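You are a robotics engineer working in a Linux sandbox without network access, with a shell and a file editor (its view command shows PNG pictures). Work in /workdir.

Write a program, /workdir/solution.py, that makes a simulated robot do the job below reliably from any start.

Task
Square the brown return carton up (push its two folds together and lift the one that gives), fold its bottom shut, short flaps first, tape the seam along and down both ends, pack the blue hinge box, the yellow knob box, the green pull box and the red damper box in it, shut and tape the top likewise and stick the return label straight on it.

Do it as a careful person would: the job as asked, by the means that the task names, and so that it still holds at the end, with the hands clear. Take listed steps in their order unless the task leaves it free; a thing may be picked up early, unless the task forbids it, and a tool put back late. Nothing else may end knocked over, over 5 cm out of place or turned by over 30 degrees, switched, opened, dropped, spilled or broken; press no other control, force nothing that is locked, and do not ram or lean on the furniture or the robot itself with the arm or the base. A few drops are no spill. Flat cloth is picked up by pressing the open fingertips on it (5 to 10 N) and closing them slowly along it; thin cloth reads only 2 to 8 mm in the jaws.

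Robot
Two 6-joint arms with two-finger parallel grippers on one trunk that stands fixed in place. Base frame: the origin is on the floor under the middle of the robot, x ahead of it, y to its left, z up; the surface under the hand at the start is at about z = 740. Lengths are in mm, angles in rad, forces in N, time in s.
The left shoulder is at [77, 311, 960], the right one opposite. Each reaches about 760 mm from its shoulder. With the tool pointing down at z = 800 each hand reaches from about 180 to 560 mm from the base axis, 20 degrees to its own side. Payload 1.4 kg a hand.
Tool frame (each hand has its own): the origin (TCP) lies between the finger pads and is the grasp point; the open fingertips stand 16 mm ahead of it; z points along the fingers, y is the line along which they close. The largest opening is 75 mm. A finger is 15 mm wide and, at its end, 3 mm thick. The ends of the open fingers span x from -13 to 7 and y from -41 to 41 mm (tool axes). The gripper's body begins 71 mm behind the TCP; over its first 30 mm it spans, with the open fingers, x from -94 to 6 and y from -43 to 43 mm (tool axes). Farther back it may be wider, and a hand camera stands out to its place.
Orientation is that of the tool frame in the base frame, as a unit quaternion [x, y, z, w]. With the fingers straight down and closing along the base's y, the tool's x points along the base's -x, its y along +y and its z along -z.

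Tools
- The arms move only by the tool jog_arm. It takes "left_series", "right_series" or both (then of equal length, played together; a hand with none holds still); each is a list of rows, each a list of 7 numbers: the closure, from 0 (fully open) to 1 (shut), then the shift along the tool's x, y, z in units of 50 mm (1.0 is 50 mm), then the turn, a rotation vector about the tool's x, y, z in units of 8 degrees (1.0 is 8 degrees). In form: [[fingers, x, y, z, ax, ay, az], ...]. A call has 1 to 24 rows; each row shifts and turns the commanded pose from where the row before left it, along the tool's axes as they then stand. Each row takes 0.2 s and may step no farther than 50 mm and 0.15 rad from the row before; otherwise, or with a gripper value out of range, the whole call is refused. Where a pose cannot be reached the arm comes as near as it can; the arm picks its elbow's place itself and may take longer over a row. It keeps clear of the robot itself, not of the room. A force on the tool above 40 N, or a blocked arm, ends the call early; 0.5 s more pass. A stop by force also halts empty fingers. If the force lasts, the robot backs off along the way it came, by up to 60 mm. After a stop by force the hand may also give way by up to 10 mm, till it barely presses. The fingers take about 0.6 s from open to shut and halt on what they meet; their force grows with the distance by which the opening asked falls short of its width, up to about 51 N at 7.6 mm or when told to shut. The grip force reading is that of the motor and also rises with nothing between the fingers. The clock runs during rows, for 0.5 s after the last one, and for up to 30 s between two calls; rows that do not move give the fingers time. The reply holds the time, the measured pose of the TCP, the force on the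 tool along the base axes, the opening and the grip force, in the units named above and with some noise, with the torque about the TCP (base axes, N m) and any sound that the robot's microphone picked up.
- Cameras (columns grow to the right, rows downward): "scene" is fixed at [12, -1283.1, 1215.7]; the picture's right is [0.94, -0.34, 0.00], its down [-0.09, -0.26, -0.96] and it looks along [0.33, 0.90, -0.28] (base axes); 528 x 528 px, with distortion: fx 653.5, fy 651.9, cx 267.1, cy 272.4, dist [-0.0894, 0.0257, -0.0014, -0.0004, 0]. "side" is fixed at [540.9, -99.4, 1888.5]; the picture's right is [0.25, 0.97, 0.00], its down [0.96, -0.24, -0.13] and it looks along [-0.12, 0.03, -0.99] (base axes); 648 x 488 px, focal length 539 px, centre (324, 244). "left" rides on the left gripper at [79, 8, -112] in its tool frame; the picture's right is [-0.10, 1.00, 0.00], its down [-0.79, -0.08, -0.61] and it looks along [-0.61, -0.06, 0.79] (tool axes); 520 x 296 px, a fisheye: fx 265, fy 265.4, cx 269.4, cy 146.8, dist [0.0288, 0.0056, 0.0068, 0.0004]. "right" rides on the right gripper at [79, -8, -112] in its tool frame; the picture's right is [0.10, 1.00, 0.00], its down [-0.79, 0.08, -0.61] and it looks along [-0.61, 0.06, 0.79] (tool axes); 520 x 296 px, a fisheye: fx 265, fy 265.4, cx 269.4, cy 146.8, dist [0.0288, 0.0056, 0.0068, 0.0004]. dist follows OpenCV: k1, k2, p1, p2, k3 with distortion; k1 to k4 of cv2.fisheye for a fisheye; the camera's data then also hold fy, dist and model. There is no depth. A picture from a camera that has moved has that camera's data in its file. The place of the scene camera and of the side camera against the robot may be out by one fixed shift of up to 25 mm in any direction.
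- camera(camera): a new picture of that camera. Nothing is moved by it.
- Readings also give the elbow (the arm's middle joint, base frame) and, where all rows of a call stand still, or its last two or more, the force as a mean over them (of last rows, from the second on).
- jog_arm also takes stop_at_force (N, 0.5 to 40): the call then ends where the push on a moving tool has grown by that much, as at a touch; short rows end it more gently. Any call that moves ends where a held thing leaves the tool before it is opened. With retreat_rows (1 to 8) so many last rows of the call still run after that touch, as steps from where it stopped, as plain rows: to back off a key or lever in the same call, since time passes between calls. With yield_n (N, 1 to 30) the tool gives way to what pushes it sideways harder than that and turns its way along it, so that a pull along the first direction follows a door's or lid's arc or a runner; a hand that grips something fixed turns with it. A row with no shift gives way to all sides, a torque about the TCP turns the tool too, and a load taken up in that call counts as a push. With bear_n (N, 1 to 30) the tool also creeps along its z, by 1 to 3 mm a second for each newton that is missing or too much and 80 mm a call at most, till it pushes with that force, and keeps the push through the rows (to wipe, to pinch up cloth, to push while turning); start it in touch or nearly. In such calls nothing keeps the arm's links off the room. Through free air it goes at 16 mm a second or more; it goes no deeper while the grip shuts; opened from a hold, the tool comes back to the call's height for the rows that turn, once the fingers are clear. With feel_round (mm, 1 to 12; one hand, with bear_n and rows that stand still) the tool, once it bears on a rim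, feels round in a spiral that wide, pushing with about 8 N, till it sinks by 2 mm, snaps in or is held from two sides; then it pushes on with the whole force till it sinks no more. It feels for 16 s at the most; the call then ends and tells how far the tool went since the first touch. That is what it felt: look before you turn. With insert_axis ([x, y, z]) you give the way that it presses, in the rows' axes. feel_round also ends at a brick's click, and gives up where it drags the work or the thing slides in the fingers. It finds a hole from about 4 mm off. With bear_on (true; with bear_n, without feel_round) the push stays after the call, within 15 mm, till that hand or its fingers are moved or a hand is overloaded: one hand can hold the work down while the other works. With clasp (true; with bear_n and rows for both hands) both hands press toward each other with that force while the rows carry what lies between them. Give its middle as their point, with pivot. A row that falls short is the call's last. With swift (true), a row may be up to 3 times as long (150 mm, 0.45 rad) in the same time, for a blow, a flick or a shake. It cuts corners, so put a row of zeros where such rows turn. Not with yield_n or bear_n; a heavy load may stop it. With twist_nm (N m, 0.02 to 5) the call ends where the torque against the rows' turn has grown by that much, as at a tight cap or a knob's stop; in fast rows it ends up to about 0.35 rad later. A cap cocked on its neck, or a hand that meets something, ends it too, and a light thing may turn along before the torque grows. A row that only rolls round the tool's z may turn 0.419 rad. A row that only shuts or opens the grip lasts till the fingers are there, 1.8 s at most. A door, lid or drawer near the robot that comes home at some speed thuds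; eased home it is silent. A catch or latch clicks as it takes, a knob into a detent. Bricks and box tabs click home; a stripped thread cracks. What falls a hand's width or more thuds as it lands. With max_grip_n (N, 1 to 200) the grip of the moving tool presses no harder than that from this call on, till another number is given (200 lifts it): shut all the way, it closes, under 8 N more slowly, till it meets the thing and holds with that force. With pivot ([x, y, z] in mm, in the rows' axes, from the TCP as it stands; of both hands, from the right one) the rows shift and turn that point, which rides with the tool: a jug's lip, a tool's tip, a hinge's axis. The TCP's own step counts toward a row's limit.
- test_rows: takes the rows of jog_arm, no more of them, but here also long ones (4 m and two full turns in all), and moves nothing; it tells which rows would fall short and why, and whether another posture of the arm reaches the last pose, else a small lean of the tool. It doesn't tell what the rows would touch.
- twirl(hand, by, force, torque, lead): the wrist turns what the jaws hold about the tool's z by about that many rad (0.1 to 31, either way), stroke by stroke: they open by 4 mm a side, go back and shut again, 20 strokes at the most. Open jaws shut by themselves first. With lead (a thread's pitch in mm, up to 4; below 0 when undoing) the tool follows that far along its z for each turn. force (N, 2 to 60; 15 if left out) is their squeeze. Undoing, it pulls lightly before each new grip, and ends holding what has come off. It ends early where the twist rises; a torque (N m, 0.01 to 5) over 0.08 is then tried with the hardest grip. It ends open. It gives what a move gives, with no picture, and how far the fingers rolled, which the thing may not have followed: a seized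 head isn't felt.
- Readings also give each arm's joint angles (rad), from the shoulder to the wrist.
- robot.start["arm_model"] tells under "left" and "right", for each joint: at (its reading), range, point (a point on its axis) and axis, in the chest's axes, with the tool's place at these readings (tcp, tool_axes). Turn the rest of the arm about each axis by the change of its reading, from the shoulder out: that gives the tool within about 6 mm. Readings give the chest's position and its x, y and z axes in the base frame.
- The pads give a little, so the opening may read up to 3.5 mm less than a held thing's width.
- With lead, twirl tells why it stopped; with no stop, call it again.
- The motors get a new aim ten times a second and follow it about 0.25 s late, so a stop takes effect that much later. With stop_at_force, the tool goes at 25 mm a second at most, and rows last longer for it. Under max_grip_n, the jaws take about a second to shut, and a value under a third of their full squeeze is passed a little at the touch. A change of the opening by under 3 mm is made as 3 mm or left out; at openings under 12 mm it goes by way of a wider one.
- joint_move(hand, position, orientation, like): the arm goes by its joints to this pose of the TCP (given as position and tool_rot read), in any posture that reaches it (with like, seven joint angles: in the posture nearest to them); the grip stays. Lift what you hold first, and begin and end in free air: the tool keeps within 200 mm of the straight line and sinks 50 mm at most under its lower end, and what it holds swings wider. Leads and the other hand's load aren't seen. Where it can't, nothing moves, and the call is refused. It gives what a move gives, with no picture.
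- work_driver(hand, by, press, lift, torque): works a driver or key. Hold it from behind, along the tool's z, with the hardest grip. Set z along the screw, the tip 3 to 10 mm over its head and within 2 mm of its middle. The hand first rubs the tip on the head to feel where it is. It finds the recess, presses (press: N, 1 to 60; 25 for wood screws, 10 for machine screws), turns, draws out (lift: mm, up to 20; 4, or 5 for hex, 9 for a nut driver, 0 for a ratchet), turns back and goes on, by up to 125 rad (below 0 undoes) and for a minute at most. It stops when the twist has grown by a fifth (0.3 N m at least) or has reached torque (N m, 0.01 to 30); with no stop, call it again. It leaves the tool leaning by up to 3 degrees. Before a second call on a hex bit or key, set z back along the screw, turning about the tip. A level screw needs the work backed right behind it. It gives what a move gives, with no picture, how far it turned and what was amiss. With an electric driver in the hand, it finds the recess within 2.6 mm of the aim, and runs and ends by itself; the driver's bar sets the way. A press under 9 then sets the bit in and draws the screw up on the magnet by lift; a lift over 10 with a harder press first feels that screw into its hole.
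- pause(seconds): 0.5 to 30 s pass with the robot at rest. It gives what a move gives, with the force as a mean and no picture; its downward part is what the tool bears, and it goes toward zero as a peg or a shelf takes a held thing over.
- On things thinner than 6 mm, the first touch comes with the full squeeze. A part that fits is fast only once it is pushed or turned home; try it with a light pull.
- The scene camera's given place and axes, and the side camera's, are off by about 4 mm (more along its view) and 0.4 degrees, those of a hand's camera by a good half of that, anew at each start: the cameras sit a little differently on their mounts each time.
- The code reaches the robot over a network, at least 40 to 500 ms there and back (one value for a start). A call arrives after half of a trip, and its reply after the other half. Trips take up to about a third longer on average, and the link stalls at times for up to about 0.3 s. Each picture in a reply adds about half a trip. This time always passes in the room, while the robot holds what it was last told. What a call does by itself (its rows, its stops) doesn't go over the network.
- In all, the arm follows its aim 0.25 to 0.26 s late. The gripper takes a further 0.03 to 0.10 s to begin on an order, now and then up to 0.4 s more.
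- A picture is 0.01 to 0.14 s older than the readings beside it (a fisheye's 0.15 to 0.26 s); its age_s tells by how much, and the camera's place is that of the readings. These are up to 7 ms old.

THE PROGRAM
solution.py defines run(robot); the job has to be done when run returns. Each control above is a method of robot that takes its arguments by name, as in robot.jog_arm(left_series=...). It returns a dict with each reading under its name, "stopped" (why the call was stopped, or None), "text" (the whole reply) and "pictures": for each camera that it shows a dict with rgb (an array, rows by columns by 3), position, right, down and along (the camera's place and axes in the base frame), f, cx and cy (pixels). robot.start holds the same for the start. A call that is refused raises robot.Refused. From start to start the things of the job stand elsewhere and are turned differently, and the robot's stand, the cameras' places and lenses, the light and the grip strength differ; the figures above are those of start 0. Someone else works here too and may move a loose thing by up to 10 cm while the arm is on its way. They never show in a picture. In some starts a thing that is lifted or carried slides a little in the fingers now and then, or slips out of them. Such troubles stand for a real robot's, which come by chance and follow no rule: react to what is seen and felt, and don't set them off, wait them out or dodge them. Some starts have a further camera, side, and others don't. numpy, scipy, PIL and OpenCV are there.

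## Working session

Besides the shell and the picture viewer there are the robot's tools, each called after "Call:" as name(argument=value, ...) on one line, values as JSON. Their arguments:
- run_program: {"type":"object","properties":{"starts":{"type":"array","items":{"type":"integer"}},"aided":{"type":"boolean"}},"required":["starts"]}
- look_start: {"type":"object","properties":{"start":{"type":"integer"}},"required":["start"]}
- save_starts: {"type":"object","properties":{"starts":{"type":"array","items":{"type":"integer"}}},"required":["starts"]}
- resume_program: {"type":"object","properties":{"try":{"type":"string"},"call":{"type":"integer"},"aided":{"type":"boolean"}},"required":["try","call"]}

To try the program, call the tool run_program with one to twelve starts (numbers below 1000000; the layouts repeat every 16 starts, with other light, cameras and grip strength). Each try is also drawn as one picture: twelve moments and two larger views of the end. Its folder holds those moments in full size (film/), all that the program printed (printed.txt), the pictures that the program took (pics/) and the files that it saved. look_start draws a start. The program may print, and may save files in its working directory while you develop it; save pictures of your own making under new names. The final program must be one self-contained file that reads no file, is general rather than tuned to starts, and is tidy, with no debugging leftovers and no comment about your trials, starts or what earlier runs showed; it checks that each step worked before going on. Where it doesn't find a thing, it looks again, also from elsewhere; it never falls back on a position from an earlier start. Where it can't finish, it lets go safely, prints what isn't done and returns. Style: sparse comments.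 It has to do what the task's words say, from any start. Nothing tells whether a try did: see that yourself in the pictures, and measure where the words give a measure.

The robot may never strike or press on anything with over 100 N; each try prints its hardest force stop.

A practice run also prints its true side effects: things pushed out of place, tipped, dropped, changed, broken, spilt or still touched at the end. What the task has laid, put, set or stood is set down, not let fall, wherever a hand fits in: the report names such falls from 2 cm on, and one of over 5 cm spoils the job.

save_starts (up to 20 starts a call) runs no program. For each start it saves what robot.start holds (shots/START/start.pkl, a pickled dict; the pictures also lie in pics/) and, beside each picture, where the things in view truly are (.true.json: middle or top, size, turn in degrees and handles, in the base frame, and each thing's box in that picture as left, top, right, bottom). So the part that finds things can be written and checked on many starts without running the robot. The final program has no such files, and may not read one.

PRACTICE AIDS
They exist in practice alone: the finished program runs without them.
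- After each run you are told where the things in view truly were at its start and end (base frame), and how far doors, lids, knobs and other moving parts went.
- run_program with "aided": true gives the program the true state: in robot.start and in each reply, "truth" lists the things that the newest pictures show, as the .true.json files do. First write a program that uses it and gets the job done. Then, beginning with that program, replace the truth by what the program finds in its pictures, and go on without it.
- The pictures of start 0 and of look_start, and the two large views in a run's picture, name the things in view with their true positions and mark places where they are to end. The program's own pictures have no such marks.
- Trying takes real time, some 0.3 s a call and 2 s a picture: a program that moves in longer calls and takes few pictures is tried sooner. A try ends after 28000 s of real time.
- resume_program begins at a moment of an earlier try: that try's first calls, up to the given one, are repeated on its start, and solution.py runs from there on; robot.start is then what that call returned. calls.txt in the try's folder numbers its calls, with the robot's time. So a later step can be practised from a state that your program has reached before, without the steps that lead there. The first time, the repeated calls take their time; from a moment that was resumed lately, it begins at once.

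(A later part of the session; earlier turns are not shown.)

```bash
cd /workdir && cat src/g_eyes.py src/e_things.py
```

```text
class Eyes(Rig):
    """Finds the things and keeps track of them."""

    doubted = NONE

    def rest(self, *arms):
        for arm in arms:
            aim = Aim(vec(270, 460 * arm.sign, 980), down(35 * arm.sign, 15))
            if norm(arm.pose.p - aim.point) > 30:
                self.travel(arm, aim)

    def look(self, arm):
        self.wait(.5)
        return View(arm, self.other(arm), self.call('camera', camera=arm.name)['pictures'][arm.name])

    def outlooks(self, arm, target, near, far, closure, steep=0):
        """Some comfortable aims from which the camera sees target, looking down at least so steeply."""
        aims = (arm.gaze(target, way, down(heading(target - arm.base) + yaw, lean, side))
                for way, yaw, lean, side in self.random.uniform((near, -75, -25, -35), (far, 75, 55, 35), (400, 4)))
        aims = (aim for aim in aims if -aim.R[2] @ unit(aim.at - arm.lens) > sin(steep))
        aims = (aim for aim in aims if self.ease(arm, [aim], closure, partner=None) > 20 and self.freedom(arm, aim) > 0)
        return list(islice(aims, 12))

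    def tour(self, arm, aims, closure):
        views = []
        while aims:
            self.travel(arm, aims.pop(np.argmin([norm(arm.joints(aim) - arm.q) for aim in aims])), closure)
            views.append(self.look(arm))
        return views

    def sweep(self, arm, rounds):
        """Views of the arm's side of the table, from postures that differ as much as they can."""
        aims, postures = [], [arm.q]
        for x, y in [*product((330, 520, 720), (-40, 250, 520))] * rounds:
            options = self.outlooks(arm, vec(x, y * arm.sign, TABLE + 30), 280, 480, 1)
            if options:
                aims.append(max(options, key=lambda aim: norm(arm.joints(aim) - postures, axis=1).min()))
                postures.append(arm.joints(aims[-1]))
        views = self.tour(arm, aims, 1)
        self.rest(arm)
        return views

    def circle(self, arm, target, count, near=260, far=380, steep=0):
        """Views of target from directions that differ as much as they can."""
        options = self.outlooks(arm, target, near, far, 0, steep)
        ways, picked = np.array([aim.R @ unit(aim.at - arm.lens) for aim in options]), []
        for _ in options[:count]:
            picked.append(cdist(ways, np.vstack([ways[picked], ways.mean(0)])).min(1).argmax())
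        return self.tour(arm, [options[i] for i in picked], 0)

    def each(self, arms, gather):
        views = []
        for arm in arms:
            if len(arms) > 1:
                self.rest(self.other(arm))
            views += gather(arm)
        return views

    def inside_table(self, points):
        return -distance(points * (1, 1, 0), self.table.block((-340, -600, -2000), (340, 600, 2000)))

    def blocks(self, *skip):
        return [block for name, blocks in self.room.items() if name not in ('table', 'robot', *skip) for block in blocks]

    def enter(self, name, spot):
        self.places[name] = spot
        if name in BOXES:
            corners = [(-BOXES[name] / 2, BOXES[name] / 2)]
        else:
            corners = {'carton': [((-112, -128, 0), (262, 128, 12))], 'feeder': [((-60, -84, 0), (60, 58, 77))],
                       'gun': [((-153, -29, -29), (-15, -5, 20)), ((-18, -46, -29), (92, 63, 29)),
                               ((92, -62, -29), (153, 0, 29))]}[name]
        self.room[name] = [spot.block(*pair) for pair in corners]

    def showing(self, views, name, middle):
        """The best views of the thing's middle, with what stands in front of it masked."""
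        def shows(view):
            foot = view.eye.p * (1, 1, 0) + middle * Z
            view.hide([b for b in self.blocks(name, 'unseen', 'work') if distance(foot, b) < norm(foot - middle) - 30])
            return view.sees(middle)

        views = sorted(views, key=lambda view: norm(view.eye.p - middle) ** 2 / max((view.eye.p - middle)[2], 1))
        return list(islice(filter(shows, views), 12)) or views

    def refine(self, views, name, starts, rise=1, side=1):
        """The thing's place near one of the starts, and how well it fits; side -1 is for the upturned gun."""
        look = LOOKS[name] if side > 0 else UPTURNED

        def spot(x, lift=1):
            return Place(vec(x[0], x[1], TABLE + look.z + lift * x[3]), turn(Z, x[2]) * (1, side, 1))

        def best(starts):
            return fit(views, lambda x: spot(x)(look.plates), [(*start, 0) for start in starts], (15, 15, 10, rise), look.contrast)

        views = self.showing(views, name, vec(*starts[0][:2], TABLE + 20))
        x, quality = best(starts)
        if name == 'carton' and self.slots(views, spot(x), 110) > self.slots(views, spot(x), 40) + .1:
            x, quality = best([(*spot(x)(150, 0, 0)[:2], x[2] + 180)])
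        return spot(x, rise > 1), quality

    @staticmethod
    def slots(views, flat, x):
        """How dark a line runs there between the flaps; only this tells the flat carton from itself turned about."""
        points = flat(np.stack(np.meshgrid(x + np.r_[-24, -14:15:2, 24], np.r_[-115:-55:10, 65:125:10], 9), -1)[:, :, 0])
        depths = [0]
        for view in views:
            tone, seen = view.sample(view.tone, view.project(points))
            light = tone[seen.all(1), :, 0]
            depths += list(light[:, [0, -1]].min(1) - light.min(1))
        return np.percentile(depths, 70)

    def search(self, views, name, rise=1, odds=lambda points: 1, side=1):
        """Tries the likeliest places on the table's map, and more of them while none fits well."""
        look, found = LOOKS[name] if side > 0 else UPTURNED, []
        for view in views:
            view.hide(self.blocks(name, 'unseen', 'work') + self.room['robot'][:1])
        overhang = 150 if name == 'gun' else 20
        chart = mosaic(views, look.level, look.likeness) * (self.inside_table(GRID) > -overhang) * odds(GRID)
        for starts, score in islice(spotted(chart, look.stamp * (1, side, 1), look.yaws), 10):
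            spot, quality = self.refine(views, name, starts[:look.tries], rise, side)
            found.append((spot, quality * odds(spot.p) * (self.inside_table(spot.p) > 8 - overhang / 7), score))
            if len(found) > 2 and max(f[1] for f in found) > .45:
                break
        return max(found, key=lambda f: f[1] * f[2] ** .5)[:2]

    def judge(self, views, name, stray):
        """The thing's place, given that it has hardly strayed farther than that. A gun may lie upside down."""
        def odds(points):
            return 1 / (1 + (norm((points - old.p)[..., :2], axis=-1) / stray) ** 4)

        whiten(views)
        old = self.places[name]
        found = [self.search(views, name, odds=odds), self.refine(views, name, [(*old.p[:2], old.yaw)])]
        if name == 'gun' and max(quality for _, quality in found) < .5:
            spot, quality = self.search(views, name, odds=odds, side=-1)
            found.append((spot, 1.3 * quality))  # its side plate hides part of the outline
        return max(found, key=lambda option: option[1])

    def find(self, name, *arms):
        """Looks at the thing from near by, and from farther round if it does not show."""
        look = LOOKS[name]
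        middle = self.places[name]((look.plates.min((0, 1)) + look.plates.max((0, 1))) / 2)
        for stray, gather in ((220, lambda arm: self.circle(arm, middle, 4 // len(arms))),
                              (300, lambda arm: self.circle(arm, middle, 5, 380, 480)), (900, lambda arm: self.sweep(arm, 1))):
            self.views = self.each(arms, gather)
            spot, quality = self.judge(self.views, name, stray)
            self.report(name, self.views, spot, quality)
            if quality > .4:
                self.enter(name, spot)
                return spot
        raise Trouble(f'the {name} is not to be seen')

    def check_stayed(self, name, *arms):
        """Checks in the hands' present pictures that the thing lies where it was found, unless that was found twice."""
        old, views = self.places[name], [self.look(arm) for arm in arms]
        spot, quality = self.refine(views, name, [(*old.p[:2], old.yaw)])
        self.report(name + ' hover', views, spot, quality)
        if quality > .4 and norm(spot.p - old.p) < 10:
            return spot
        if norm(old.p - self.doubted) > 6:
            self.doubted = old.p
            raise Miss(f'the {name} has moved')
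        return old

    def handle(self, arm, name, work):
        """Does the work, and begins it anew whenever the thing is missed or slips away."""
        for _ in range(6):
            try:
                return work()
            except Miss as miss:
                self.note('MISS', miss)
                if name not in self.room:
                    old = self.places[name]
                    self.enter(name, Place(vec(*arm.pose(arm.centre)[:2], old.p[2]), old.R))
                arm.hold()
                self.grip(arm, 0)
                lifted = arm.aim.push(NONE).by(max(TABLE + 110 - arm.aim.point[2], 0) * Z)
                self.go(arm, choose([arm.tipped(lifted, a) for a in (0, 10, 20)], arm.reach, 18, -np.inf, 'to draw back'), step=20)
        raise Trouble(f'the {name} cannot be kept in the hand')

    def find_card(self, points):
        """The instruction card is the plane that most of the high points lie in."""
        points = points[(points[:, 2] > TABLE + 85) & (self.inside_table(points) > -60)]
        for width in (60, 25, 12, 8):
            middle = np.median(points, 0)
            normal = np.linalg.eigh(np.cov(points.T))[1][:, 0]
            points = points[np.abs((points - middle) @ normal) < width]
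        card = Place(middle, frame(normal * np.sign(normal[0]), Z))
        low, high = np.percentile(card.local(points), (.5, 99.5), axis=0)
        self.room['card'] = [card.block((low[0] - 130, low[1] - 40, -3), (high[0] + 25, high[1] + 40, 150))]

    def survey(self):
        """Calibrates the arms and finds everything on the table."""
        floor = place(0, 0, TABLE)
        self.room = {'robot': self.room['robot'], 'table': self.room['table'],
                     'unseen': [floor.block((160, -900, 0), (1200, 900, 110)), floor.block((560, -900, 0), (1200, 900, 320))]}
        self.rest(self.right, self.left)
        views = self.sweep(self.left, 2) + self.sweep(self.right, 2)
        self.take_stock(views)
        self.dump("survey", views)

    def take_stock(self, views):
        points = calibrate(self.arms, views)
        whiten(views)
        wood = mosaic(views, 0, like(NONE, (30, 150, 150)))
        x, y, yaw = next(spotted(wood, plate((-340, -600, 0), 680 * X, 1200 * Y)[None], range(-15, 16)))[0][0]
        self.table, self.places, self.qualities = place(x, y, 0, yaw), {}, []
        low = np.mean([TABLE + LOOKS[name].z - self.search(views, name, 6)[0].p[2] for name in ('gun', 'carton')])
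        self.level(views, place(0, 0, low))
        self.find_card(points + low * Z)
        for name in LOOKS:
            spot, quality = self.search(views, name, 3)
            self.qualities.append(quality)
            if quality < .35:
                raise Trouble(f'the {name} is not to be seen')
            self.enter(name, spot)
        feet = np.array([spot.p - LOOKS[name].z * Z for name, spot in self.places.items()])
        middle = feet.mean(0)
        slope = np.linalg.lstsq(np.vstack([(feet - middle)[:, :2], 100 * np.eye(2)]), np.r_[(feet - middle)[:, 2], 0, 0], rcond=None)[0]
        R = spin(vec(-slope[1], slope[0], 0))
        self.level(views, Place(vec(*middle[:2], TABLE) - R @ middle, R))
        for name, spot in self.places.items():
            self.enter(name, self.refine(views, name, [(*spot.p[:2], spot.yaw)])[0])
        del self.room['unseen']

    def level(self, views, change):
        for view in views:
            view.eye = Place(change(view.eye.p), change.R @ view.eye.R)
        for arm in self.arms:
            arm.tune(np.r_[arm.faults[:16], rotvec(change.R @ arm.seat.R)[:2], change(arm.seat.p) - arm.base])
            arm.aim, arm.aim_q = Aim(*arm.pose), arm.q

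    def carton_lies(self, lying, length, shear=0):
        self.carton = lying
        x, y = (length + FLAP) / 2, HALF_L + HALF_W * abs(sin(shear))
        self.room['carton'] = [lying.block((-x, -y, 0), (x, y, 2 * HALF_W * cos(shear)))]

    def carton_stands(self, spot, height, flaps):
        self.carton = spot
        self.room['carton'] = [spot.block((-HALF_W, -HALF_L, 0), (HALF_W, HALF_L, height + flaps))]

    def fit_shell(self, views, stance):
        """The squared carton's x, y, yaw, shear and flap angles, and how well they fit."""
        old, (height, lying, shorts, longs, shears) = self.carton, stance
        views = self.showing(views, 'carton', old(0, 0, 80 if lying else height - 40))
        likely = (longs[0], shorts[0]) * 2

        def best(starts):
            return fit(views, lambda x: shell(x, height, lying), starts, (30, 30, 9, 4, 8, 8, 8, 8), ON_WOOD,
                       lambda x: np.abs(x[4:] - likely).sum() / 7000, creases=.6)

        for yaws in ((0,), (0, -18, 18, -36, 36)):
            x = best([(*old(x, y, 0)[:2], old.yaw + yaw, shear, *likely)
                      for x, y, yaw, shear in product(range(-100, 101, 50), range(-100, 101, 50), yaws, shears)])[0]
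            x, quality = best([(*x[:4], *angles) for angles in product(longs, shorts, repeat=2)])
            if quality > .58:
                break
        return x, quality

    def find_carton(self, *stances):
        """Looks at the squared carton from both sides and takes the stance that fits best."""
        middle = self.carton(0, 0, 80 if stances[0].lying else stances[0].height - 40)
        for count, near, steep, enough in ((3, 370, 40, .52), (4, 400, 30, .48), (5, 320, 20, .44)):
            self.views = self.each(self.arms, lambda arm: self.circle(arm, middle, count, near, near + 110, steep))
            x, quality, stance = max(((*self.fit_shell(self.views, s), s) for s in stances), key=lambda found: found[1])
            self.report_shell(self.views, x, quality, *stance[:4])
            if quality > enough:
                break
        else:
            raise Trouble('the carton is not to be seen')
        self.stance, self.shear, self.longs, self.shorts = stance, x[3], x[4::2], x[5::2]
        if stance.lying:
            self.carton_lies(place(x[0], x[1], TABLE, x[2]), stance.height, x[3])
        else:
            self.carton_stands(place(x[0], x[1], TABLE, x[2]), stance.height, FLAP * cos(x[4:].min()) + 4)

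    def rim(self, height):
        return Place(self.carton(0, 0, height), self.carton.R)

    def tape_shown(self, height):
        """The share of the seam and of either end on which the last views show tape."""
        top, shares = self.rim(height + CARD), []
        for normal, start, end in ((Z, -105 * Y, 105 * Y), *[(s * Y, vec(0, s * HALF_L, -10), vec(0, s * HALF_L, -36)) for s in (-1, 1)]):
            points = top(np.linspace(start, end, 20)[:, None] + np.outer((-58, -8, 8, 58), X))
            shown, covered = np.zeros((2, len(points)), bool)
            for view in self.views:
                tone, seen = view.sample(view.tone, view.project(points))
                orange, seen = tone @ (0, 1, 1), seen.all(1) & (unit(view.eye.p - points[:, 0]) @ top.R @ normal > .25)
                shown |= seen
                covered |= seen & (orange[:, 1:3].min(1) - orange[:, ::3].mean(1) > .14)
            shares.append((covered | ~shown).mean())
        self.note('tape', I(100 * vec(*shares)))
        return min(shares)

    def box_inside(self, name, view):
        """Whether the box's colour shows in the carton; the brightest spots there count as white."""
        tone, seen = view.sample(view.tone, view.project(self.carton(np.stack(np.mgrid[-68:69, -104:105, 50:51], -1)[:, :, 0])))
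        tone = tone[seen]
        area = LOOKS[name].likeness(tone - tone[tone[:, 0] >= np.percentile(tone[:, 0], 96)].mean(0)).sum()
        self.note('inside', name, round(area))
        return area > 230

    def box_slide(self, name, held, view):
        """How far the box has slid lengthwise from held, its place in the hand, as its white face shows."""
        size, hand, view.free = BOXES[name], view.arm.pose, np.ones_like(view.free)
        face = plate(size * (-.44, -.44, .5), .88 * size * X, .88 * size * Y)[None]
        x, quality = fit([view], lambda x: hand(held(Place(vec(x[0], x[3], x[1]), turn(Y, x[2]))(face))),
                         [(x, 0, 0, 0) for x in np.linspace(-.5, .5, 7) * size[0]], (12, 8, 12, 2), -LOOKS[name].contrast / 2)
        self.report_slide(name, held, view, x, quality)
        return x[0] if quality > .35 else 0

    def find_label(self, views, spot, droop=0):
        """The label's place near spot, or None."""
        def label(x):
            return Place(vec(x[0], x[1], x[3]), turn(Z, x[2]) @ turn(X, -x[4]) @ turn(Y, x[5]))

        for view in views:
            view.hide([])
        starts = [(*spot.p[:2], spot.yaw + yaw, spot.p[2], droop, 0) for yaw in (0, -15, 15)]
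        spread = 20, 20, 9, *((6, 6, 3) if droop else (1.5, .5, .5))
        x, quality = fit(views, lambda x: label(x)(LABEL_WHITE), starts, spread, vec(2, -1, -2))
        self.report_label(views, x, quality)
        return label(x) if quality > .4 else None


# ---------------------------------------------------------------- the things

CARD, FLAP, WALL = 3.5, 76, 101
HALF_W, HALF_L, LEGS, BASE = 78.5, 113.5, FLAP + WALL, WALL + CARD
BOXES = {'green': vec(125, 40, 30), 'blue': vec(100, 55, 38), 'red': vec(70, 45, 28), 'yellow': vec(75, 50, 38)}
FAR, LEFT, NEAR, RIGHT = 0, 90, 180, 270
ROLLER, ROLLER_RADIUS, GUN_WEIGHT, GUN_HEIGHT = vec(141, -50, 0), 12, 5.2, TABLE + 29
GUN_BALLS = vec(*[(x, -17, 0, 22) for x in (-135, -105, -75, -45, -20)], (37, 9, 0, 56), (95, -20, -3, 27),
                (118, -30, 0, 26), (141, -50, -14, 17), (141, -50, 14, 17))


def like(tone, weights):
    return lambda t: np.exp(-(t - tone) ** 2 @ vec(*weights))


def hue(u, v):
    def likeness(t):
        strength = np.clip(4 * (t[..., 1:] @ (u, v) - 1.5 * np.abs(t[..., 1:] @ (v, -u)) - .08), 0, 1)
        return strength * np.clip(2 * t[..., 0] + 3.2, 0, 1) ** 2
    return likeness


def disc(centre, radius, thickness=0):
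    half = vec(radius * cos(15), radius * sin(15), thickness / 2)
    strip = solid(-half, half)[[0, 2, 3, 5] if thickness else [2]]
    return np.vstack([place(*centre, yaw)(strip) for yaw in range(0, 180, 30)])


def border(size, width):
    return np.array([plate(s * size / 2, -s * size[i] * np.eye(3)[i], -s * width * np.eye(3)[1 - i])
                     for i, s in product((0, 1), (-1, 1))])


# A thing's shape in its own frame, that frame's height, and how it shows on a map and at its edges.
Look = namedtuple('Look', 'plates z stamp level likeness contrast yaws tries')


def box_look(size, u, v):
    u, v = unit(vec(u, v))
    return Look(solid(-size / 2, size / 2), size[2] / 2, border(size, 4), size[2], hue(u, v), vec(0, u, v) * 5,
                range(0, 180, 15), 12)


FLAT = np.vstack([solid((-111, -123, 4), (35, 123, 9.5)), solid((45, -126.5, 8), (261, 126.5, 12)),
                  solid((-111, -126.5, 0), (110, 126.5, 3.5)), solid((110, -123, 2), (261, 123, 7))])
RED_PARTS = np.vstack([solid((-150, -26.7, -14), (-24, -8.4, 15.4)), disc((37, 9.2, 24), 37)])
LABEL_WHITE = plate((-38, -57, 0), 76 * X, 95.6 * Y)[None]
BROWN, ON_WOOD = like((-.32, .11, .2), (15, 150, 80)), vec(-2, 3, 3)
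LOOKS = {'gun': Look(RED_PARTS, 29, RED_PARTS, 50, hue(.97, -.24), vec(0, 3, -3), range(0, 360, 5), 3),
         'carton': Look(FLAT, 0, FLAT[:12], 8, BROWN, ON_WOOD, range(0, 360, 3), 10),
         'feeder': Look(solid((-57.4, -49.2, 0), (59.4, 56.8, 73)), 0, border(vec(124, 124, 0), 18), 70,
                        lambda t: np.clip(-2 * t[..., 0] - 1.2, 0, 1) * (t[..., 1] < .05), vec(-1.5, -1, -1),
                        range(-130, -45, 10), 9),
         'green': box_look(BOXES['green'], -1, .5), 'blue': box_look(BOXES['blue'], -.67, -.75),
         'red': box_look(BOXES['red'], 1, -.25), 'yellow': box_look(BOXES['yellow'], .03, 1.1)}
UPTURNED = LOOKS['gun']._replace(plates=np.vstack([solid((-150, -26.7, -24), (-72, -8.4, 6)), disc((37, 9, -5), 54, 48)]),
                                 level=35, contrast=vec(0, 4, 0), tries=5)


def flap(rim, side, angle):
    """The frame on a flap's hinge: x is its outward normal, z runs to its edge."""
    R = rim.R @ turn(Z, side)
    return Place(rim.p + R @ (vec(HALF_L - CARD, 0, -CARD) if side % 180 else vec(HALF_W - CARD, 0, 0)),
                 R @ turn(Y, -angle))


# How the opened carton may be found: the height to its upper hinges, likely angles of the flaps there, likely shears.
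Stance = namedtuple('Stance', 'height lying shorts longs shears', defaults=(False, (0,), (0,), (0,)))
SHUT = False, (90,), (90,)
SPRUNG = Stance(LEGS, True, shears=(0, -20, -38, -54, -68, -80))


def shell(x, height, lying):
    """The squared carton's plates; x holds x, y, yaw, its shear and the angles of its upper flaps."""
    plates = [plate((-HALF_W, -HALF_L, 0), 2 * HALF_W * X, 2 * HALF_L * Y)] if height == BASE else []
    for side, angle in zip((FAR, LEFT, NEAR, RIGHT), x[4:]):
        out, half = (HALF_L, HALF_W) if side % 180 else (HALF_W, HALF_L)
        plates.append(place(0, 0, 0, side)(plate((out, -half, 0), 2 * half * Y, height * Z)))
        plates.append(flap(place(0, 0, height), side, angle)(plate((CARD, 4 - half, 0), 2 * (half - 4) * Y, FLAP * Z)))
    plates = np.array(plates) @ vec([cos(x[3]), sin(x[3]), 0], Y, Z)
    if lying:
        plates = plates @ turn(Y, 90) + vec((height + FLAP) / 2, 0, HALF_W * cos(x[3]))
    return place(x[0], x[1], TABLE, x[2])(plates)


class GunGrip:
    """A grip on the handle of the lying gun, with the camera toward its nose or its tail."""

    def __init__(self, along, lean, to_nose):
        self.tool = Place(vec(along, -17, -7), down(180 * to_nose, lean))
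        self.roller = self.tool.local(ROLLER)
        self.load = GUN_WEIGHT, self.tool.local(vec(-6, -10, 0)), np.c_[self.tool.local(GUN_BALLS[:, :3]), GUN_BALLS[:, 3]]

    def on(self, gun):
        return Aim(gun(self.tool.p), gun.R @ self.tool.R)

    def rolling(self, top, y, z, steep, facing=0, force=0):
        """The roller at y, z over the seam; it presses down, or to the right as facing grows."""
        R = top.R @ turn(Z, -90) @ turn(Y, steep) @ turn(X, 90) @ self.tool.R
        return Aim(top(0, y, z), R, self.roller, top.R @ vec(0, -sin(facing), -cos(facing)) * force)


TAPING = GunGrip(-56, 4, True)
```

```bash
cd /workdir && cat src/m_work.py src/c_rig.py
```

```text
    # the whole job

    def steps(self):
        """Each step's name, its work and, unless the work checks itself, a test of the result."""
        def closing(end, height):
            return [(f'fold the {end} short flaps', lambda: self.fold_short(height), lambda: self.shorts.min() > 35),
                    (f'fold the {end} long flaps', lambda: self.fold_long(height), lambda: self.longs.min() > 45),
                    (f'tape the {end}', lambda: self.tape(height),
                     lambda: self.stance == Stance(height, *SHUT) and self.tape_shown(height) > .75)]

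        return [('find the things', self.survey),
                ('lay the tape gun ready', self.park_gun),
                ('square the carton', lambda: self.handle(self.left, 'carton', self.square), lambda: self.stance and abs(self.shear) < 15),
                ('stand it bottom up', self.stand_bottom_up, lambda: not self.stance.lying),
                *closing('bottom', LEGS),
                ('lay the boxes ready', lambda: self.make_room(PACK_SPOT.block((-100, -130, 0), (100, 170, 1)), True)),
                ('tip the carton over', self.tip_over, lambda: self.stance.lying),
                ('stand it on its bottom', lambda: self.stand_up(BASE, PACK_SPOT), lambda: not self.stance.lying),
                *[(f'pack the {name} box', partial(self.pack, name)) for name in SLOTS],
                *closing('top', BASE),
                ('slide the carton aside', self.last_stand),
                ('put the tape gun back', self.return_gun, self.gun_is_back),
                ('stick the label on', self.stick_label),
                ('take the hands away', lambda: self.rest(*self.arms))]

    def let_go(self):
        """Sets down what the hands hold and draws them clear."""
        for arm in self.arms:
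            with suppress(Trouble):
                if arm.adrift:
                    arm.rebase()
                    self.resync(arm)
                if not arm.weight or arm.opening < 3:
                    arm.hold()
                    self.grip(arm, min(arm.closure, max(1 - (arm.opening + 15) / OPENING, 0)))
                ways = [arm.aim.push(NONE).back(back).by(up * Z) for back, up in ((50, 15), (25, 45), (0, 70))]
                self.go(arm, choose(ways, lambda aim: self.ease(arm, [aim], None, ['carton'], None), 10, -20, 'to draw back'), step=12)
        if self.right.weight:
            with suppress(Trouble):
                self.travel(self.left, ALOFT)
        for arm in self.arms:
            with suppress(Trouble):
                if arm.weight:
                    self.put_back()
        for arm in self.arms[::-1]:
            with suppress(Trouble):
                self.rest(arm)

    def attempt(self, work, done=None):
        for _ in range(4):
            reason = 'the result does not hold'
            try:
                work()
                if done is None:
                    return
            except (Trouble, ValueError, IndexError) as trouble:
                self.note('TROUBLE', trouble, [f.name for f in __import__('traceback').extract_tb(trouble.__traceback__)][1:7])
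                reason = trouble
                self.let_go()
                if self.stance:
                    self.find_carton(self.stance)
            if done and done():
                return
            self.note('AGAIN', reason)
        raise Trouble(reason)

    def work(self):
        steps = self.steps()
        for i, (_, *step) in enumerate(steps):
            try:
                self.attempt(*step)
            except Exception as trouble:
                print(f'Stopped: {trouble}. Not done: {", ".join(step[0] for step in steps[i:])}.')
                self.stance = None
                with suppress(Trouble):
                    if self.gun_home and norm(self.places['gun'].p - self.gun_home.p) > 20:
                        self.attempt(self.return_gun)
                self.let_go()
                return
        print('The carton is packed, taped and labelled.')


def run(robot):
    Job(robot).work()
class Rig:
    """Moves the arms in true coordinates, round what is known of the room."""

    def __init__(self, robot):
        self.robot = robot
        self.arms = self.left, self.right = Arm('left', robot.start), Arm('right', robot.start)
        self.random = np.random.default_rng(0)
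        chest = place(*robot.start['chest position'])
        self.room = {'robot': [chest.block((-150, -440, -190), (160, 440, -102)),
                               chest.block((-85, -40, -100), (-5, 40, 700))],
                     'table': [chest.block((160, -900, -400), (1200, 900, TABLE - chest.p[2]))]}

    def other(self, arm):
        return self.right if arm is self.left else self.left

    def call(self, control, **args):
        try:
            reply = getattr(self.robot, control)(**args)
        except self.robot.Refused as refusal:
            raise Trouble(f'{control} was refused: {refusal}')
        if 'left_position' in reply:
            for arm in self.arms:
                arm.read(reply)
        return reply

    def wait(self, seconds):
        self.call('pause', seconds=seconds)

    def resync(self, arm):
        """After a stop the motors' aim is not known; this sets it to where the arm is."""
        for goal in [Place(arm.told.p + up * vec(.5, 0, 1), arm.told.R) for up in (0, 25, 60)]:
            with suppress(Trouble):
                if arm.adrift:
                    self.call('joint_move', hand=arm.name, position=goal.p.tolist(),
                              orientation=Rotation.from_matrix(goal.R).as_quat().tolist())
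                    arm.sent, arm.adrift = goal, False

    @staticmethod
    def add_row(series, goal):
        """Adds a row toward the goal to each arm's series; tells whether it gets there."""
        steps = {arm: np.r_[arm.sent.local(to.p) / 50, deg(rotvec(arm.sent.R.T @ to.R)) / 8] for arm, to in goal.items()}
        n = int(max(max(norm(step[:3]) / .98, norm(step[3:]) / 1.06) for step in steps.values())) + 1
        for arm, step in steps.items():
            series[arm].append(arm.row(step / n))
        return n == 1

    def play(self, paths, **options):
        """Runs one list of aims for each arm in step with each other."""
        goals = [{arm: arm.command(path[min(i, len(path) - 1)]) for arm, path in paths.items()}
                 for i in range(max(map(len, paths.values())))]
        before = {arm: arm.sent for arm in self.arms}
        while goals:
            series, owed = {arm: [] for arm in goals[0]}, [goals]
            while goals and len(owed) < 24:
                goals = goals[self.add_row(series, goals[0]):]
                owed.append(goals)
            eased = {arm: arm.eased() for arm in series}
            if any(eased[arm] is not arm.sent for arm in series):
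                self.add_row(series, eased)
            reply = self.call('jog_arm', **{arm.name + '_series': rows for arm, rows in series.items()}, **options)
            for arm in self.arms:
                if reply['stopped'] or any(k.startswith(arm.name) and 'out of reach' in k for k in reply):
                    arm.sent, arm.adrift = arm.sent if arm.weight and not reply['stopped'] else arm.told, True
            if reply['stopped']:
                let_go = re.search(r'row (\d+) \((\w+) hand\): the held thing left', reply['stopped'])
                if let_go and not getattr(self, let_go[2]).laden:
                    for arm in self.arms:
                        self.resync(arm)
                    goals = [{**before, **goal} for goal in owed[int(let_go[1]) - 1]]
                    continue
                for arm in self.arms:
                    arm.rebase()
                raise (Miss if let_go else Trouble)(reply['stopped'])

    def move(self, paths, step=40, swing=7.5, **options):
        """Straight lines through the aims; several arms reach their aims together."""
        rows = {arm: [] for arm in paths}
        for i in range(max(map(len, paths.values()))):
            legs = {arm: between((rows[arm] or [arm.aim])[-1], path[min(i, len(path) - 1)], step, swing)
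                    for arm, path in paths.items()}
            n = max(map(len, legs.values()))
            for arm, leg in legs.items():
                rows[arm] += between((rows[arm] or [arm.aim])[-1], leg[-1], step, swing, n)
        self.play(rows, **options)

    def go(self, arm, *aims, **options):
        self.move({arm: aims}, **options)

    def grip(self, arm, closure, force=200):
        arm.closure = closure
        self.play({arm: [arm.aim]}, max_grip_n=force)

    def miss(self, arm):
        return arm.aim.point - arm.pose(arm.aim.at)

    def settle(self, *arms):
        """Takes up the joints' slack in free air."""
        for _ in range(2):
            off = [arm for arm in arms if norm(self.miss(arm)) > 1.2]
            for arm in off:
                e = arm.aim_q - arm.q
                more = np.where(e * arm.play > 0, arm.play + e / BACKLASH, np.sign(e) * .8)
                arm.play = np.clip(np.where(np.abs(e) < rad(.08), arm.play, more), -4, 4)
            if off:
                self.play({arm: [arm.aim] for arm in off})

    def follow(self, paths, free=False, gain=.6, most=12):
        """Aim by aim, with a pull that grows against the miss; if free, only across the aim's force."""
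        for i in range(max(map(len, paths.values()))):
            aims = {arm: path[min(i, len(path) - 1)] for arm, path in paths.items()}
            across = {arm: np.linalg.svd([aim.force])[2][1:] if free and aim.force.any() else np.eye(3)
                      for arm, aim in aims.items()}
            pull = {arm: axes.T @ axes @ arm.pull for arm, axes in across.items()}
            self.play({arm: [aim.push(aim.force + pull[arm], aim.torque)] for arm, aim in aims.items()})
            for arm, axes in across.items():
                give = axes @ arm.compliance(arm.aim.point) @ axes.T + .3 * np.eye(len(axes))
                force = pull[arm] + gain * axes.T @ np.linalg.solve(give, axes @ self.miss(arm))
                arm.pull = force * min(1, most / (norm(force) + 1e-9))

    def gaps(self, arm, q, closure=None, skip=(), partner=None):
        """Room left between each ball of the arm and each obstacle; partner lists the other arm's aims."""
        centres, radii = arm.body(q, closure)
        gaps = [distance(centres, block) for name, blocks in self.room.items() if name not in skip for block in blocks]
        shoulder = norm(centres - arm.base, axis=-1) - 65
        shoulder[..., :2] = 1000
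        gaps.append(shoulder)
        other = self.other(arm)
        for posture in [other.q] if partner is None else map(other.joints, partner):
            balls, size = other.body(posture)
            gaps.append((cdist(centres.reshape(-1, 3), balls) - size).min(1).reshape(centres.shape[:-1]))
        return np.stack(gaps, -1) - radii[:, None]

    def ease(self, arm, aims, closure=None, skip=(), partner=(), tips=True):
        """Above 0 where all aims are in reach and clear; larger is more comfortable."""
        q = np.array([arm.joints(aim) for aim in aims])
        leeway = arm.leeway(q).min()
        if leeway < 0:
            return leeway - 100
        gaps = self.gaps(arm, q, closure, skip, partner)
        return min(2 * leeway, (gaps if tips else np.delete(gaps, FINGER_ENDS, 1)).min())

    def freedom(self, arm, *aims):
        """Above 0 where the elbow is bent enough to be steady, and the robot lets the hand come so near itself."""
        q = np.array([arm.joints(aim) for aim in aims]) - arm.offset
        centres, radii = arm.body(q, 0)
        gaps = np.minimum(distance(centres, self.room['robot'][0]) - 28, norm(centres - arm.base, axis=-1) - 77) - radii
        return min(deg(q[:, 2]).min() - 44, gaps[:, HAND].min())

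    def route(self, arm, goal, skip):
        ends = np.array([arm.q, goal])
        balls = arm.body(ends)[0]
        for margin, count, slope in ((22, 0, .3), (22, 120, .3), (8, 300, .3), (8, 300, 0)):
            need = self.gaps(arm, ends, skip=skip).min(0)
            need = np.minimum(need, np.r_[[margin] * (need.shape[1] - 1), margin + 25]) - 3

            def clear(q):
                away = norm(arm.body(q)[0][..., None, :, :] - balls, axis=-1).min(-2)[..., None]
                return (self.gaps(arm, q, skip=skip) > np.clip(need + slope * away, need, np.maximum(need, 4))).all((-1, -2))

            nodes = [arm.joints(Aim(*arm.chain(q)[:2]).back(back).by(up * Z))
                     for q in ends for back, up in product((0, 50, 110), (0, 60, 140))]
            spread = self.random.choice([.1, .25, .5], (count, 1)) * vec(1, .7, .7, 1.2, 1.2, 1)
            mixed = ends[0] + np.clip(self.random.uniform(-.4, 1.4, (count, 1)), 0, 1) * (goal - ends[0])
            nodes = np.vstack([nodes, mixed + spread * self.random.normal(size=(count, 6))])
            nodes = np.vstack([ends, nodes[(arm.leeway(nodes) > 2) & clear(nodes)]])
            path = shortest(nodes, vec(2, 2, 1.5, 1, 1, .7) / .07, clear)
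            if path is not None:
                return path
        raise Trouble(f'the {arm.name} arm finds no free way')

    def travel(self, arm, aim, closure=None, skip=(), pace=1., tries=3):
        """Through free air to aim, by whatever way is clear."""
        if arm.reach(aim) < -2:
            raise Trouble(f'a place is out of the {arm.name} arm\'s reach')
        if arm.adrift:
            arm.rebase()
            self.resync(arm)
        arm.closure, arm.pull = arm.closure if closure is None else closure, NONE
        path, rows = self.route(arm, arm.joints(aim), skip), []
        for a, b in zip(path, path[1:]):
            c = arm.chain(np.linspace(a, b, 21))
            rate = max(norm(np.diff(c.p, axis=0), axis=1).max() / 46,
                       norm(np.diff(c.R, axis=0), axis=(1, 2)).max() / .195, np.abs(b - a).max() / 5)
            c = arm.chain(np.linspace(a, b, int(20 * rate / pace) + 2))
            rows += [Aim(p, R) for p, R in zip(c.p, c.R)][0 if rows else 1:]
        try:
            self.play({arm: rows[:-1] + [aim]})
            if arm.adrift:
                raise Trouble(f'the {arm.name} arm falls short')
        except Trouble as trouble:
            if isinstance(trouble, Miss) or tries == 1 or norm(arm.force) > 15:
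                raise
            self.travel(arm, aim, closure, skip, pace / 2, tries - 1)
```

```bash
cd /workdir && cat src/b_arm.py; cat t52.py; echo ------; cat t53.py; echo -----; cat t54.py
```

```text
# ---------------------------------------------------------------- the arms

UPPER, FORE, WRIST, CRANK = 264, 252.2, 74.1, rad(13.76)
ROLL_POINT = vec(-44, 0, -166.3)
RANGE = rad(vec([-148, 173], [-88, 118], [2, 175], [-88, 88], [2, 178], [-118, 118]))
STIFFNESS = vec(80, 80, 80, 10, 10, 10)
BACKLASH = rad(vec(.25, .45, .52, .45, .45, .43))
FLEX = rad(vec(0, .04, .04, .33, .6, 0))
TIP = vec(0, 0, 15)
OPENING = 75
HAND, FINGER_ENDS, FINGERS = slice(10, None), slice(10, 16), range(10, 20)
TABLE = 740

Chain = namedtuple('Chain', 'p R points axes')


class Arm:
    def __init__(self, name, reading):
        self.name, self.sign = name, 1 if name == 'left' else -1
        self.base = vec(*reading['chest position']) + vec(60, 300 * self.sign, 0)
        self.lens = vec(79, 8 * self.sign, -112)
        self.closure, self.adrift, self.pull = 0., False, NONE
        self.tune(np.zeros(21))
        self.hold()
        self.read(reading)
        self.rebase()

    def tune(self, faults):
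        self.faults = faults
        self.offset, self.mount, self.optics, tilt, shift = np.split(faults, (6, 12, 16, 18))
        self.seat = Place(self.base + shift, spin(np.r_[tilt, 0]))

    def hold(self, weight=0, centre=NONE, balls=()):
        self.weight, self.centre, self.balls = weight, centre, np.reshape(balls, (-1, 4))
        self.laden = weight > 0

    def read(self, reading):
        key = self.name + '_'
        self.told = Place(vec(*reading[key + 'position']), Rotation.from_quat(reading[key + 'tool_rot']).as_matrix())
        self.told_q = vec(*reading[key + 'joint angles'])[[0, 1, 3, 4, 5, 6]]
        if self.name == 'left':
            self.told_q = self.told_q * vec(-1, 1, 1, 1, -1, -1) + vec(0, 0, 0, 0, np.pi, 0)
        self.opening, self.force = reading[key + 'opening'], vec(*reading[key + 'wrist_force'])

    def rebase(self):
        self.sent, self.aim, self.aim_q, self.play = self.told, Aim(*self.pose), self.q, np.zeros(6)

    def chain(self, q, told=False):
        seat = Place(self.base, np.eye(3)) if told else self.seat
        q, (ahead, left, up) = np.moveaxis(q, -1, 0)[..., None], seat.R.T
        out, across = np.cos(q[0]) * ahead + np.sin(q[0]) * left, np.cos(q[0]) * left - np.sin(q[0]) * ahead
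        upper, fore, wrist = (np.sin(a) * out + np.cos(a) * up for a in (q[1], q[1] + q[2] - CRANK, q[1] + q[2] + q[3]))
        points = np.cumsum([seat.p + 0 * out, 20 * out, UPPER * upper, FORE * fore, WRIST * wrist, 0 * out], 0)
        below = np.cross(across, wrist)
        z, flank = np.sin(q[4]) * wrist + np.cos(q[4]) * across, np.sin(q[4]) * across - np.cos(q[4]) * wrist
        R = np.stack([np.cos(q[5]) * below + np.sin(q[5]) * flank, np.cos(q[5]) * flank - np.sin(q[5]) * below, z], -1)
        axes = np.stack([up + 0 * out, across, across, across, below, z], -2)
        return Chain(points[5] - R @ ROLL_POINT, R, np.moveaxis(points, 0, -2), axes)

    def joints(self, aim):
        w = self.seat.local(aim.tcp + aim.R @ ROLL_POINT)
        q0 = np.arctan2(w[1], w[0])
        c, s = np.cos(q0), np.sin(q0)
        L = vec([c, s, 0], [-s, c, 0], [0, 0, 1]) @ self.seat.R.T @ aim.R
        pitch = np.arctan2(-L[2, 2], L[0, 2])
        out, up = np.hypot(w[0], w[1]) - 20 - WRIST * np.cos(pitch), w[2] + WRIST * np.sin(pitch)
        d = np.hypot(out, up)
        lift, bend = np.arccos(np.clip([(d ** 2 + UPPER ** 2 - FORE ** 2) / (2 * d * UPPER),
                                        (d ** 2 - UPPER ** 2 - FORE ** 2) / (2 * UPPER * FORE)], -1, 1))
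        q1, q2 = np.arctan2(out, up) - lift, bend + CRANK
        below = vec(-np.sin(pitch), 0, -np.cos(pitch)) @ L
        return vec(q0, q1, q2, wrap(pitch + np.pi / 2 - q1 - q2, 2 * np.pi), np.arccos(np.clip(L[1, 2], -1, 1)),
                   np.arctan2(-below[1], below[0]))

    def leeway(self, q):
        """Degrees left to a joint's end, a straight elbow or a locked wrist."""
        q = q - self.offset
        limits = RANGE + rad(vec([0, 0], [0, 0], [20, 0], [0, 0], [6, -6], [0, 0]))
        return deg(np.minimum(q - limits[:, 0], limits[:, 1] - q)).min(-1)

    def reach(self, *aims):
        return min(self.leeway(self.joints(a)) for a in aims)

    def levers(self, chain, point):
        return np.cross(chain.axes, point - chain.points)

    def bearing(self, chain):
        return self.levers(chain, chain.p + chain.R @ self.centre)[:, 2] * self.weight / 1000

    def give(self, chain, aim):
        """How far the joints yield to the load and the aim's force."""
        levers = self.levers(chain, chain.p + chain.R @ aim.at)
        return (levers @ aim.force / 1000 + chain.axes @ aim.torque + self.bearing(chain)) / STIFFNESS

    def lead(self, aim):
        q = self.joints(aim)
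        return q - self.error(q) + self.give(self.chain(q), aim)

    def eased(self):
        """The motors' pose with a long lead shortened by what the joints' friction bears; the arm stays put."""
        q = self.joints(Aim(*self.sent))
        chain = self.chain(q)
        up = self.levers(chain, chain.p)[:, 2]
        lead, soft = self.give(chain, self.aim) @ up, up / STIFFNESS
        if self.weight < GUN_WEIGHT or abs(lead) < 41:
            return self.sent
        return Place(*self.chain(q - 22 * np.sign(lead) * soft / (soft @ up))[:2])

    def row(self, step):
        self.sent = Place(self.sent(step[:3] * 50), self.sent.R @ spin(rad(step[3:] * 8)))
        return [self.closure, *step.tolist()]

    def error(self, q):
        """True joint angles minus the motors' readings."""
        c = self.chain(q)
        links = [((c.points[1] + c.points[2]) / 2, 13.7, 1), ((c.points[2] + c.points[3]) / 2, 9.8, 2),
                 (c.points[4], 4.9, 3), (c.p + c.R @ vec(-45, 0, -100), 8.8, 5)]
        own = sum(self.levers(c, p)[:, 2] * weight * (np.arange(6) <= last) for p, weight, last in links) / 1000
        return self.offset - FLEX * (own + self.bearing(c))

    @property
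    def q(self):
        return self.told_q + self.error(self.told_q)

    @property
    def pose(self):
        told, true = self.chain(self.told_q, True), self.chain(self.q)
        return Place(self.told.p + true.p - told.p, true.R @ told.R.T @ self.told.R)

    def command(self, aim):
        """The motors' pose that brings the soft, slack arm to aim."""
        q = self.joints(aim)
        change = q - self.aim_q
        most = np.maximum(1, np.abs(self.play) - np.abs(change) / rad(3))
        self.play = np.clip(self.play + change / rad(.25), -most, most)
        self.aim, self.aim_q = aim, q
        q = self.lead(aim) + BACKLASH * self.play
        return Place(*self.chain(np.clip(q, RANGE[:, 0] + .005, RANGE[:, 1] - .005), True)[:2])

    def compliance(self, point):
        levers = self.levers(self.chain(self.aim_q), point)
        return levers.T @ (levers / STIFFNESS[:, None]) / 1000

    def tipped(self, aim, angle):
        """The aim with the tool tipped away from the shoulder, which spares the wrist."""
        return aim._replace(R=turn(turn(Z, heading(aim.point - self.base)) @ Y, -angle) @ aim.R)

    def gaze(self, target, way, R):
        """The aim that has target that far from the camera, in the free part of its picture."""
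        return Aim(target, R, self.lens + way * vec(-.45, -.045 * self.sign, .89))

    def body(self, q, closure=None):
        """Centres and radii of balls that cover the arm and what it holds."""
        gap = OPENING / 2 * (1 - (self.closure if closure is None else closure))
        finger = [(0, 2, 10, 6), (-3, 3, -4, 10), (-10, 4, -24, 15), (-8, 6, -52, 15), (-34, 6, -52, 18)]
        hand = [(x, s * min(gap + y, 44 - r), z, r) for x, y, z, r in finger for s in (-1, 1)]
        hand += [(x, y, -92, 22) for x in (-15, -44, -73) for y in (-30, 0, 30)]
        hand += [(-44, 0, -128, 38), (-44, 0, -170, 42), (15, 0, -122, 14), (45, 0, -124, 14), (*self.lens - 9 * Z, 22)]
        hand = np.vstack([hand, self.balls])
        c = self.chain(q)
        shoulder, elbow, wrist = (c.points[..., i, :] for i in (1, 2, 3))
        fore = unit(wrist - elbow)
        top = np.cross(fore, c.axes[..., 1, :])
        links = [(shoulder + t * (elbow - shoulder), r) for t, r in ((.4, 36), (.7, 36), (1, 48))]
        links += [(elbow + a * fore + b * top, r) for a, b, r in ((10, 55, 48), (80, 40, 40), (135, 28, 32),
                                                                  (190, 15, 36), (FORE, 0, 42))]
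        links += [(c.points[..., 4, :] - a * c.axes[..., 4, :], r) for a, r in ((0, 42), (60, 38))]
        centres = c.p[..., None, :] + hand[:, :3] @ np.swapaxes(c.R, -1, -2)
        return np.concatenate([np.stack([p for p, _ in links], -2), centres], -2), np.r_[[r for _, r in links], hand[:, 3]]


import sys,glob,pickle,re
sys.path.insert(0,'/workdir')
from dev import *
from multiprocessing import Pool
def one(f):
    d=pickle.load(open(f,'rb')); n=int(re.search(r'views_(\d+)',f)[1]); name=f.split('_')[-1][:-4]
    rims=[g for g in sorted(glob.glob(os.path.dirname(f)+'/views_*_rim.pkl')) if int(re.search(r'views_(\d+)',g)[1])<n]
    x0=pickle.load(open(rims[-1],'rb'))['x']; v=d['views'][0]; hand,held=d['hand'],d['held']
    box=Place(hand(held.p),hand.R@held.R); v.hide([box.block(-BOXES[name]/2-(14,3,3),BOXES[name]/2+(14,3,3))])
    out=[]
    for off in ((0,0,0),(15,0,0),(-15,0,0),(0,0,7),(-37,-3,9),(0,30,0),(0,-30,0)):
        b=x0+np.r_[off,[0]*5]
        x,q=fit([v],lambda x:shell(np.r_[x,b[3:]],BASE,False),[b[:3]],(30,30,9),ON_WOOD,creases=.6)
        out.append(np.r_[x-x0[:3],q*100])
    return f[5:17],name,np.array(out)
if __name__=='__main__':
    fs=sorted(glob.glob('runs/13[36]_*/views_*slide_*.pkl'))
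    R=Pool(8).map(one,fs)
    A=np.array([r[2] for r in R])
    for k in range(A.shape[1]): print(k,'abs pct50/90/max',np.percentile(np.abs(A[:,k,:3]),(50,90,100),axis=0).T.round(1).tolist(),'q',np.percentile(A[:,k,3],(0,10,50)).round())
    for r in R:
        if np.abs(r[2][0,:3]/(6,10,2.5)).max()>1: print(r[0],r[1],r[2][0])
------
import sys,glob,pickle,re
sys.path.insert(0,'/workdir')
from dev import *
def motors(arm,aim): return Aim(*arm.chain(arm.lead(aim),True)[:2])
def load(d,ck,h):
    s=Job.__new__(Job); s.__dict__.update(pickle.load(open(d+f'/ck_{ck}.pkl','rb'))); s.note=lambda *a:None
    L=open(d+'/log.txt').read().split('\n'); i=[i for i,l in enumerate(L) if '] hold [' in l][0 if ck=='taped' else -1]
    x=np.array(re.search(r'shell \[([^\]]*)',[l for l in L[:i] if ' shell ' in l][-1])[1].split(),float)
    s.carton=place(x[0],x[1],TABLE,x[2]); s.right.hold(*TAPING.load); s.right.closure=1; s.room.pop('gun',None)
    return s,s.rim(h+CARD),any('other arm' in l for l in L[i:i+12])
if __name__=='__main__':
  for d in sorted(glob.glob('runs/13[36]_*'))+['runs/107_start63']:
    if not os.path.exists(d+'/ck_taped.pkl'): continue
    s,top,bad=load(d,'taped',LEGS); left,right=s.arms
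    a=Aim(top(18, 10, 0), down(-20, 32, -12), vec(3, 2, 16),-9*Z); b=TAPING.rolling(top, END+5, -20, 0)
    ql,qr=left.joints(motors(left,a)),right.joints(motors(right,b))
    (cl,rl),(cr,rr)=left.body(ql,1),right.body(qr,1); G=cdist(cl,cr)-rl[:,None]-rr
    o=np.argsort(G,axis=None)[:4]
    print(d[-3:],int(d.split('start')[1])%16,I(top.p[:2]),round(top.yaw),'BAD' if bad else '   ',[(*map(int,np.unravel_index(k,G.shape)),round(G.flat[k])) for k in o],I(deg(left.lead(a))),I(deg(right.lead(b))),I(left.base))
-----
from t53 import *
S=[load(f'runs/136_start{n}','taped',LEGS) for n in (127,128,126,129,133)]
def ev(s,top,x,y,yaw,lean,side,low=0):
    left,right=s.arms
    a=Aim(top(x, y, 0), down(yaw, lean, side), vec(3, 2, 16)); way=[TAPING.rolling(top, END+5, -20, low),TAPING.rolling(top, END, -20, low,90,7),TAPING.rolling(top, END, -LEG, low,90,7)]
    g=s.ease(left,[a,a.by(30*Z)],1,['carton'],way)
    G=99
    for b in way:
        (cl,rl),(cr,rr)=left.body(left.joints(motors(left,a.push(-11*Z-.5*b.force))),1),right.body(right.joints(motors(right,b)),1)
        G=min(G,(cdist(cl,cr)-rl[:,None]-rr)[:,:34].min())
    return '%3.0f/%3.0f'%(g,G)
for o in [(18,10,-20,32,-12),(18,25,-20,32,-12),(18,-5,-20,32,-12),(5,10,-20,32,-12),(30,10,-20,32,-12),(18,10,-35,32,-12),(18,10,-5,32,-12),(18,10,-20,40,-12),(18,10,-20,24,-12),(18,10,-20,32,-20),(18,10,-20,32,-4),(18,10,-20,32,-12,5),(18,10,-20,32,-12,10)]:
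    print(o,' | '.join(ev(s,top,*o) for s,top,_ in S))
for dx,dy,dyaw in ((8,0,0),(0,-10,0),(0,10,0),(0,0,-2)):
    print('carton',dx,dy,dyaw,' | '.join(ev(s,place(*(top.p+(dx,dy,0)),top.yaw+dyaw),18,10,-20,32,-12) for s,top,_ in S))
```

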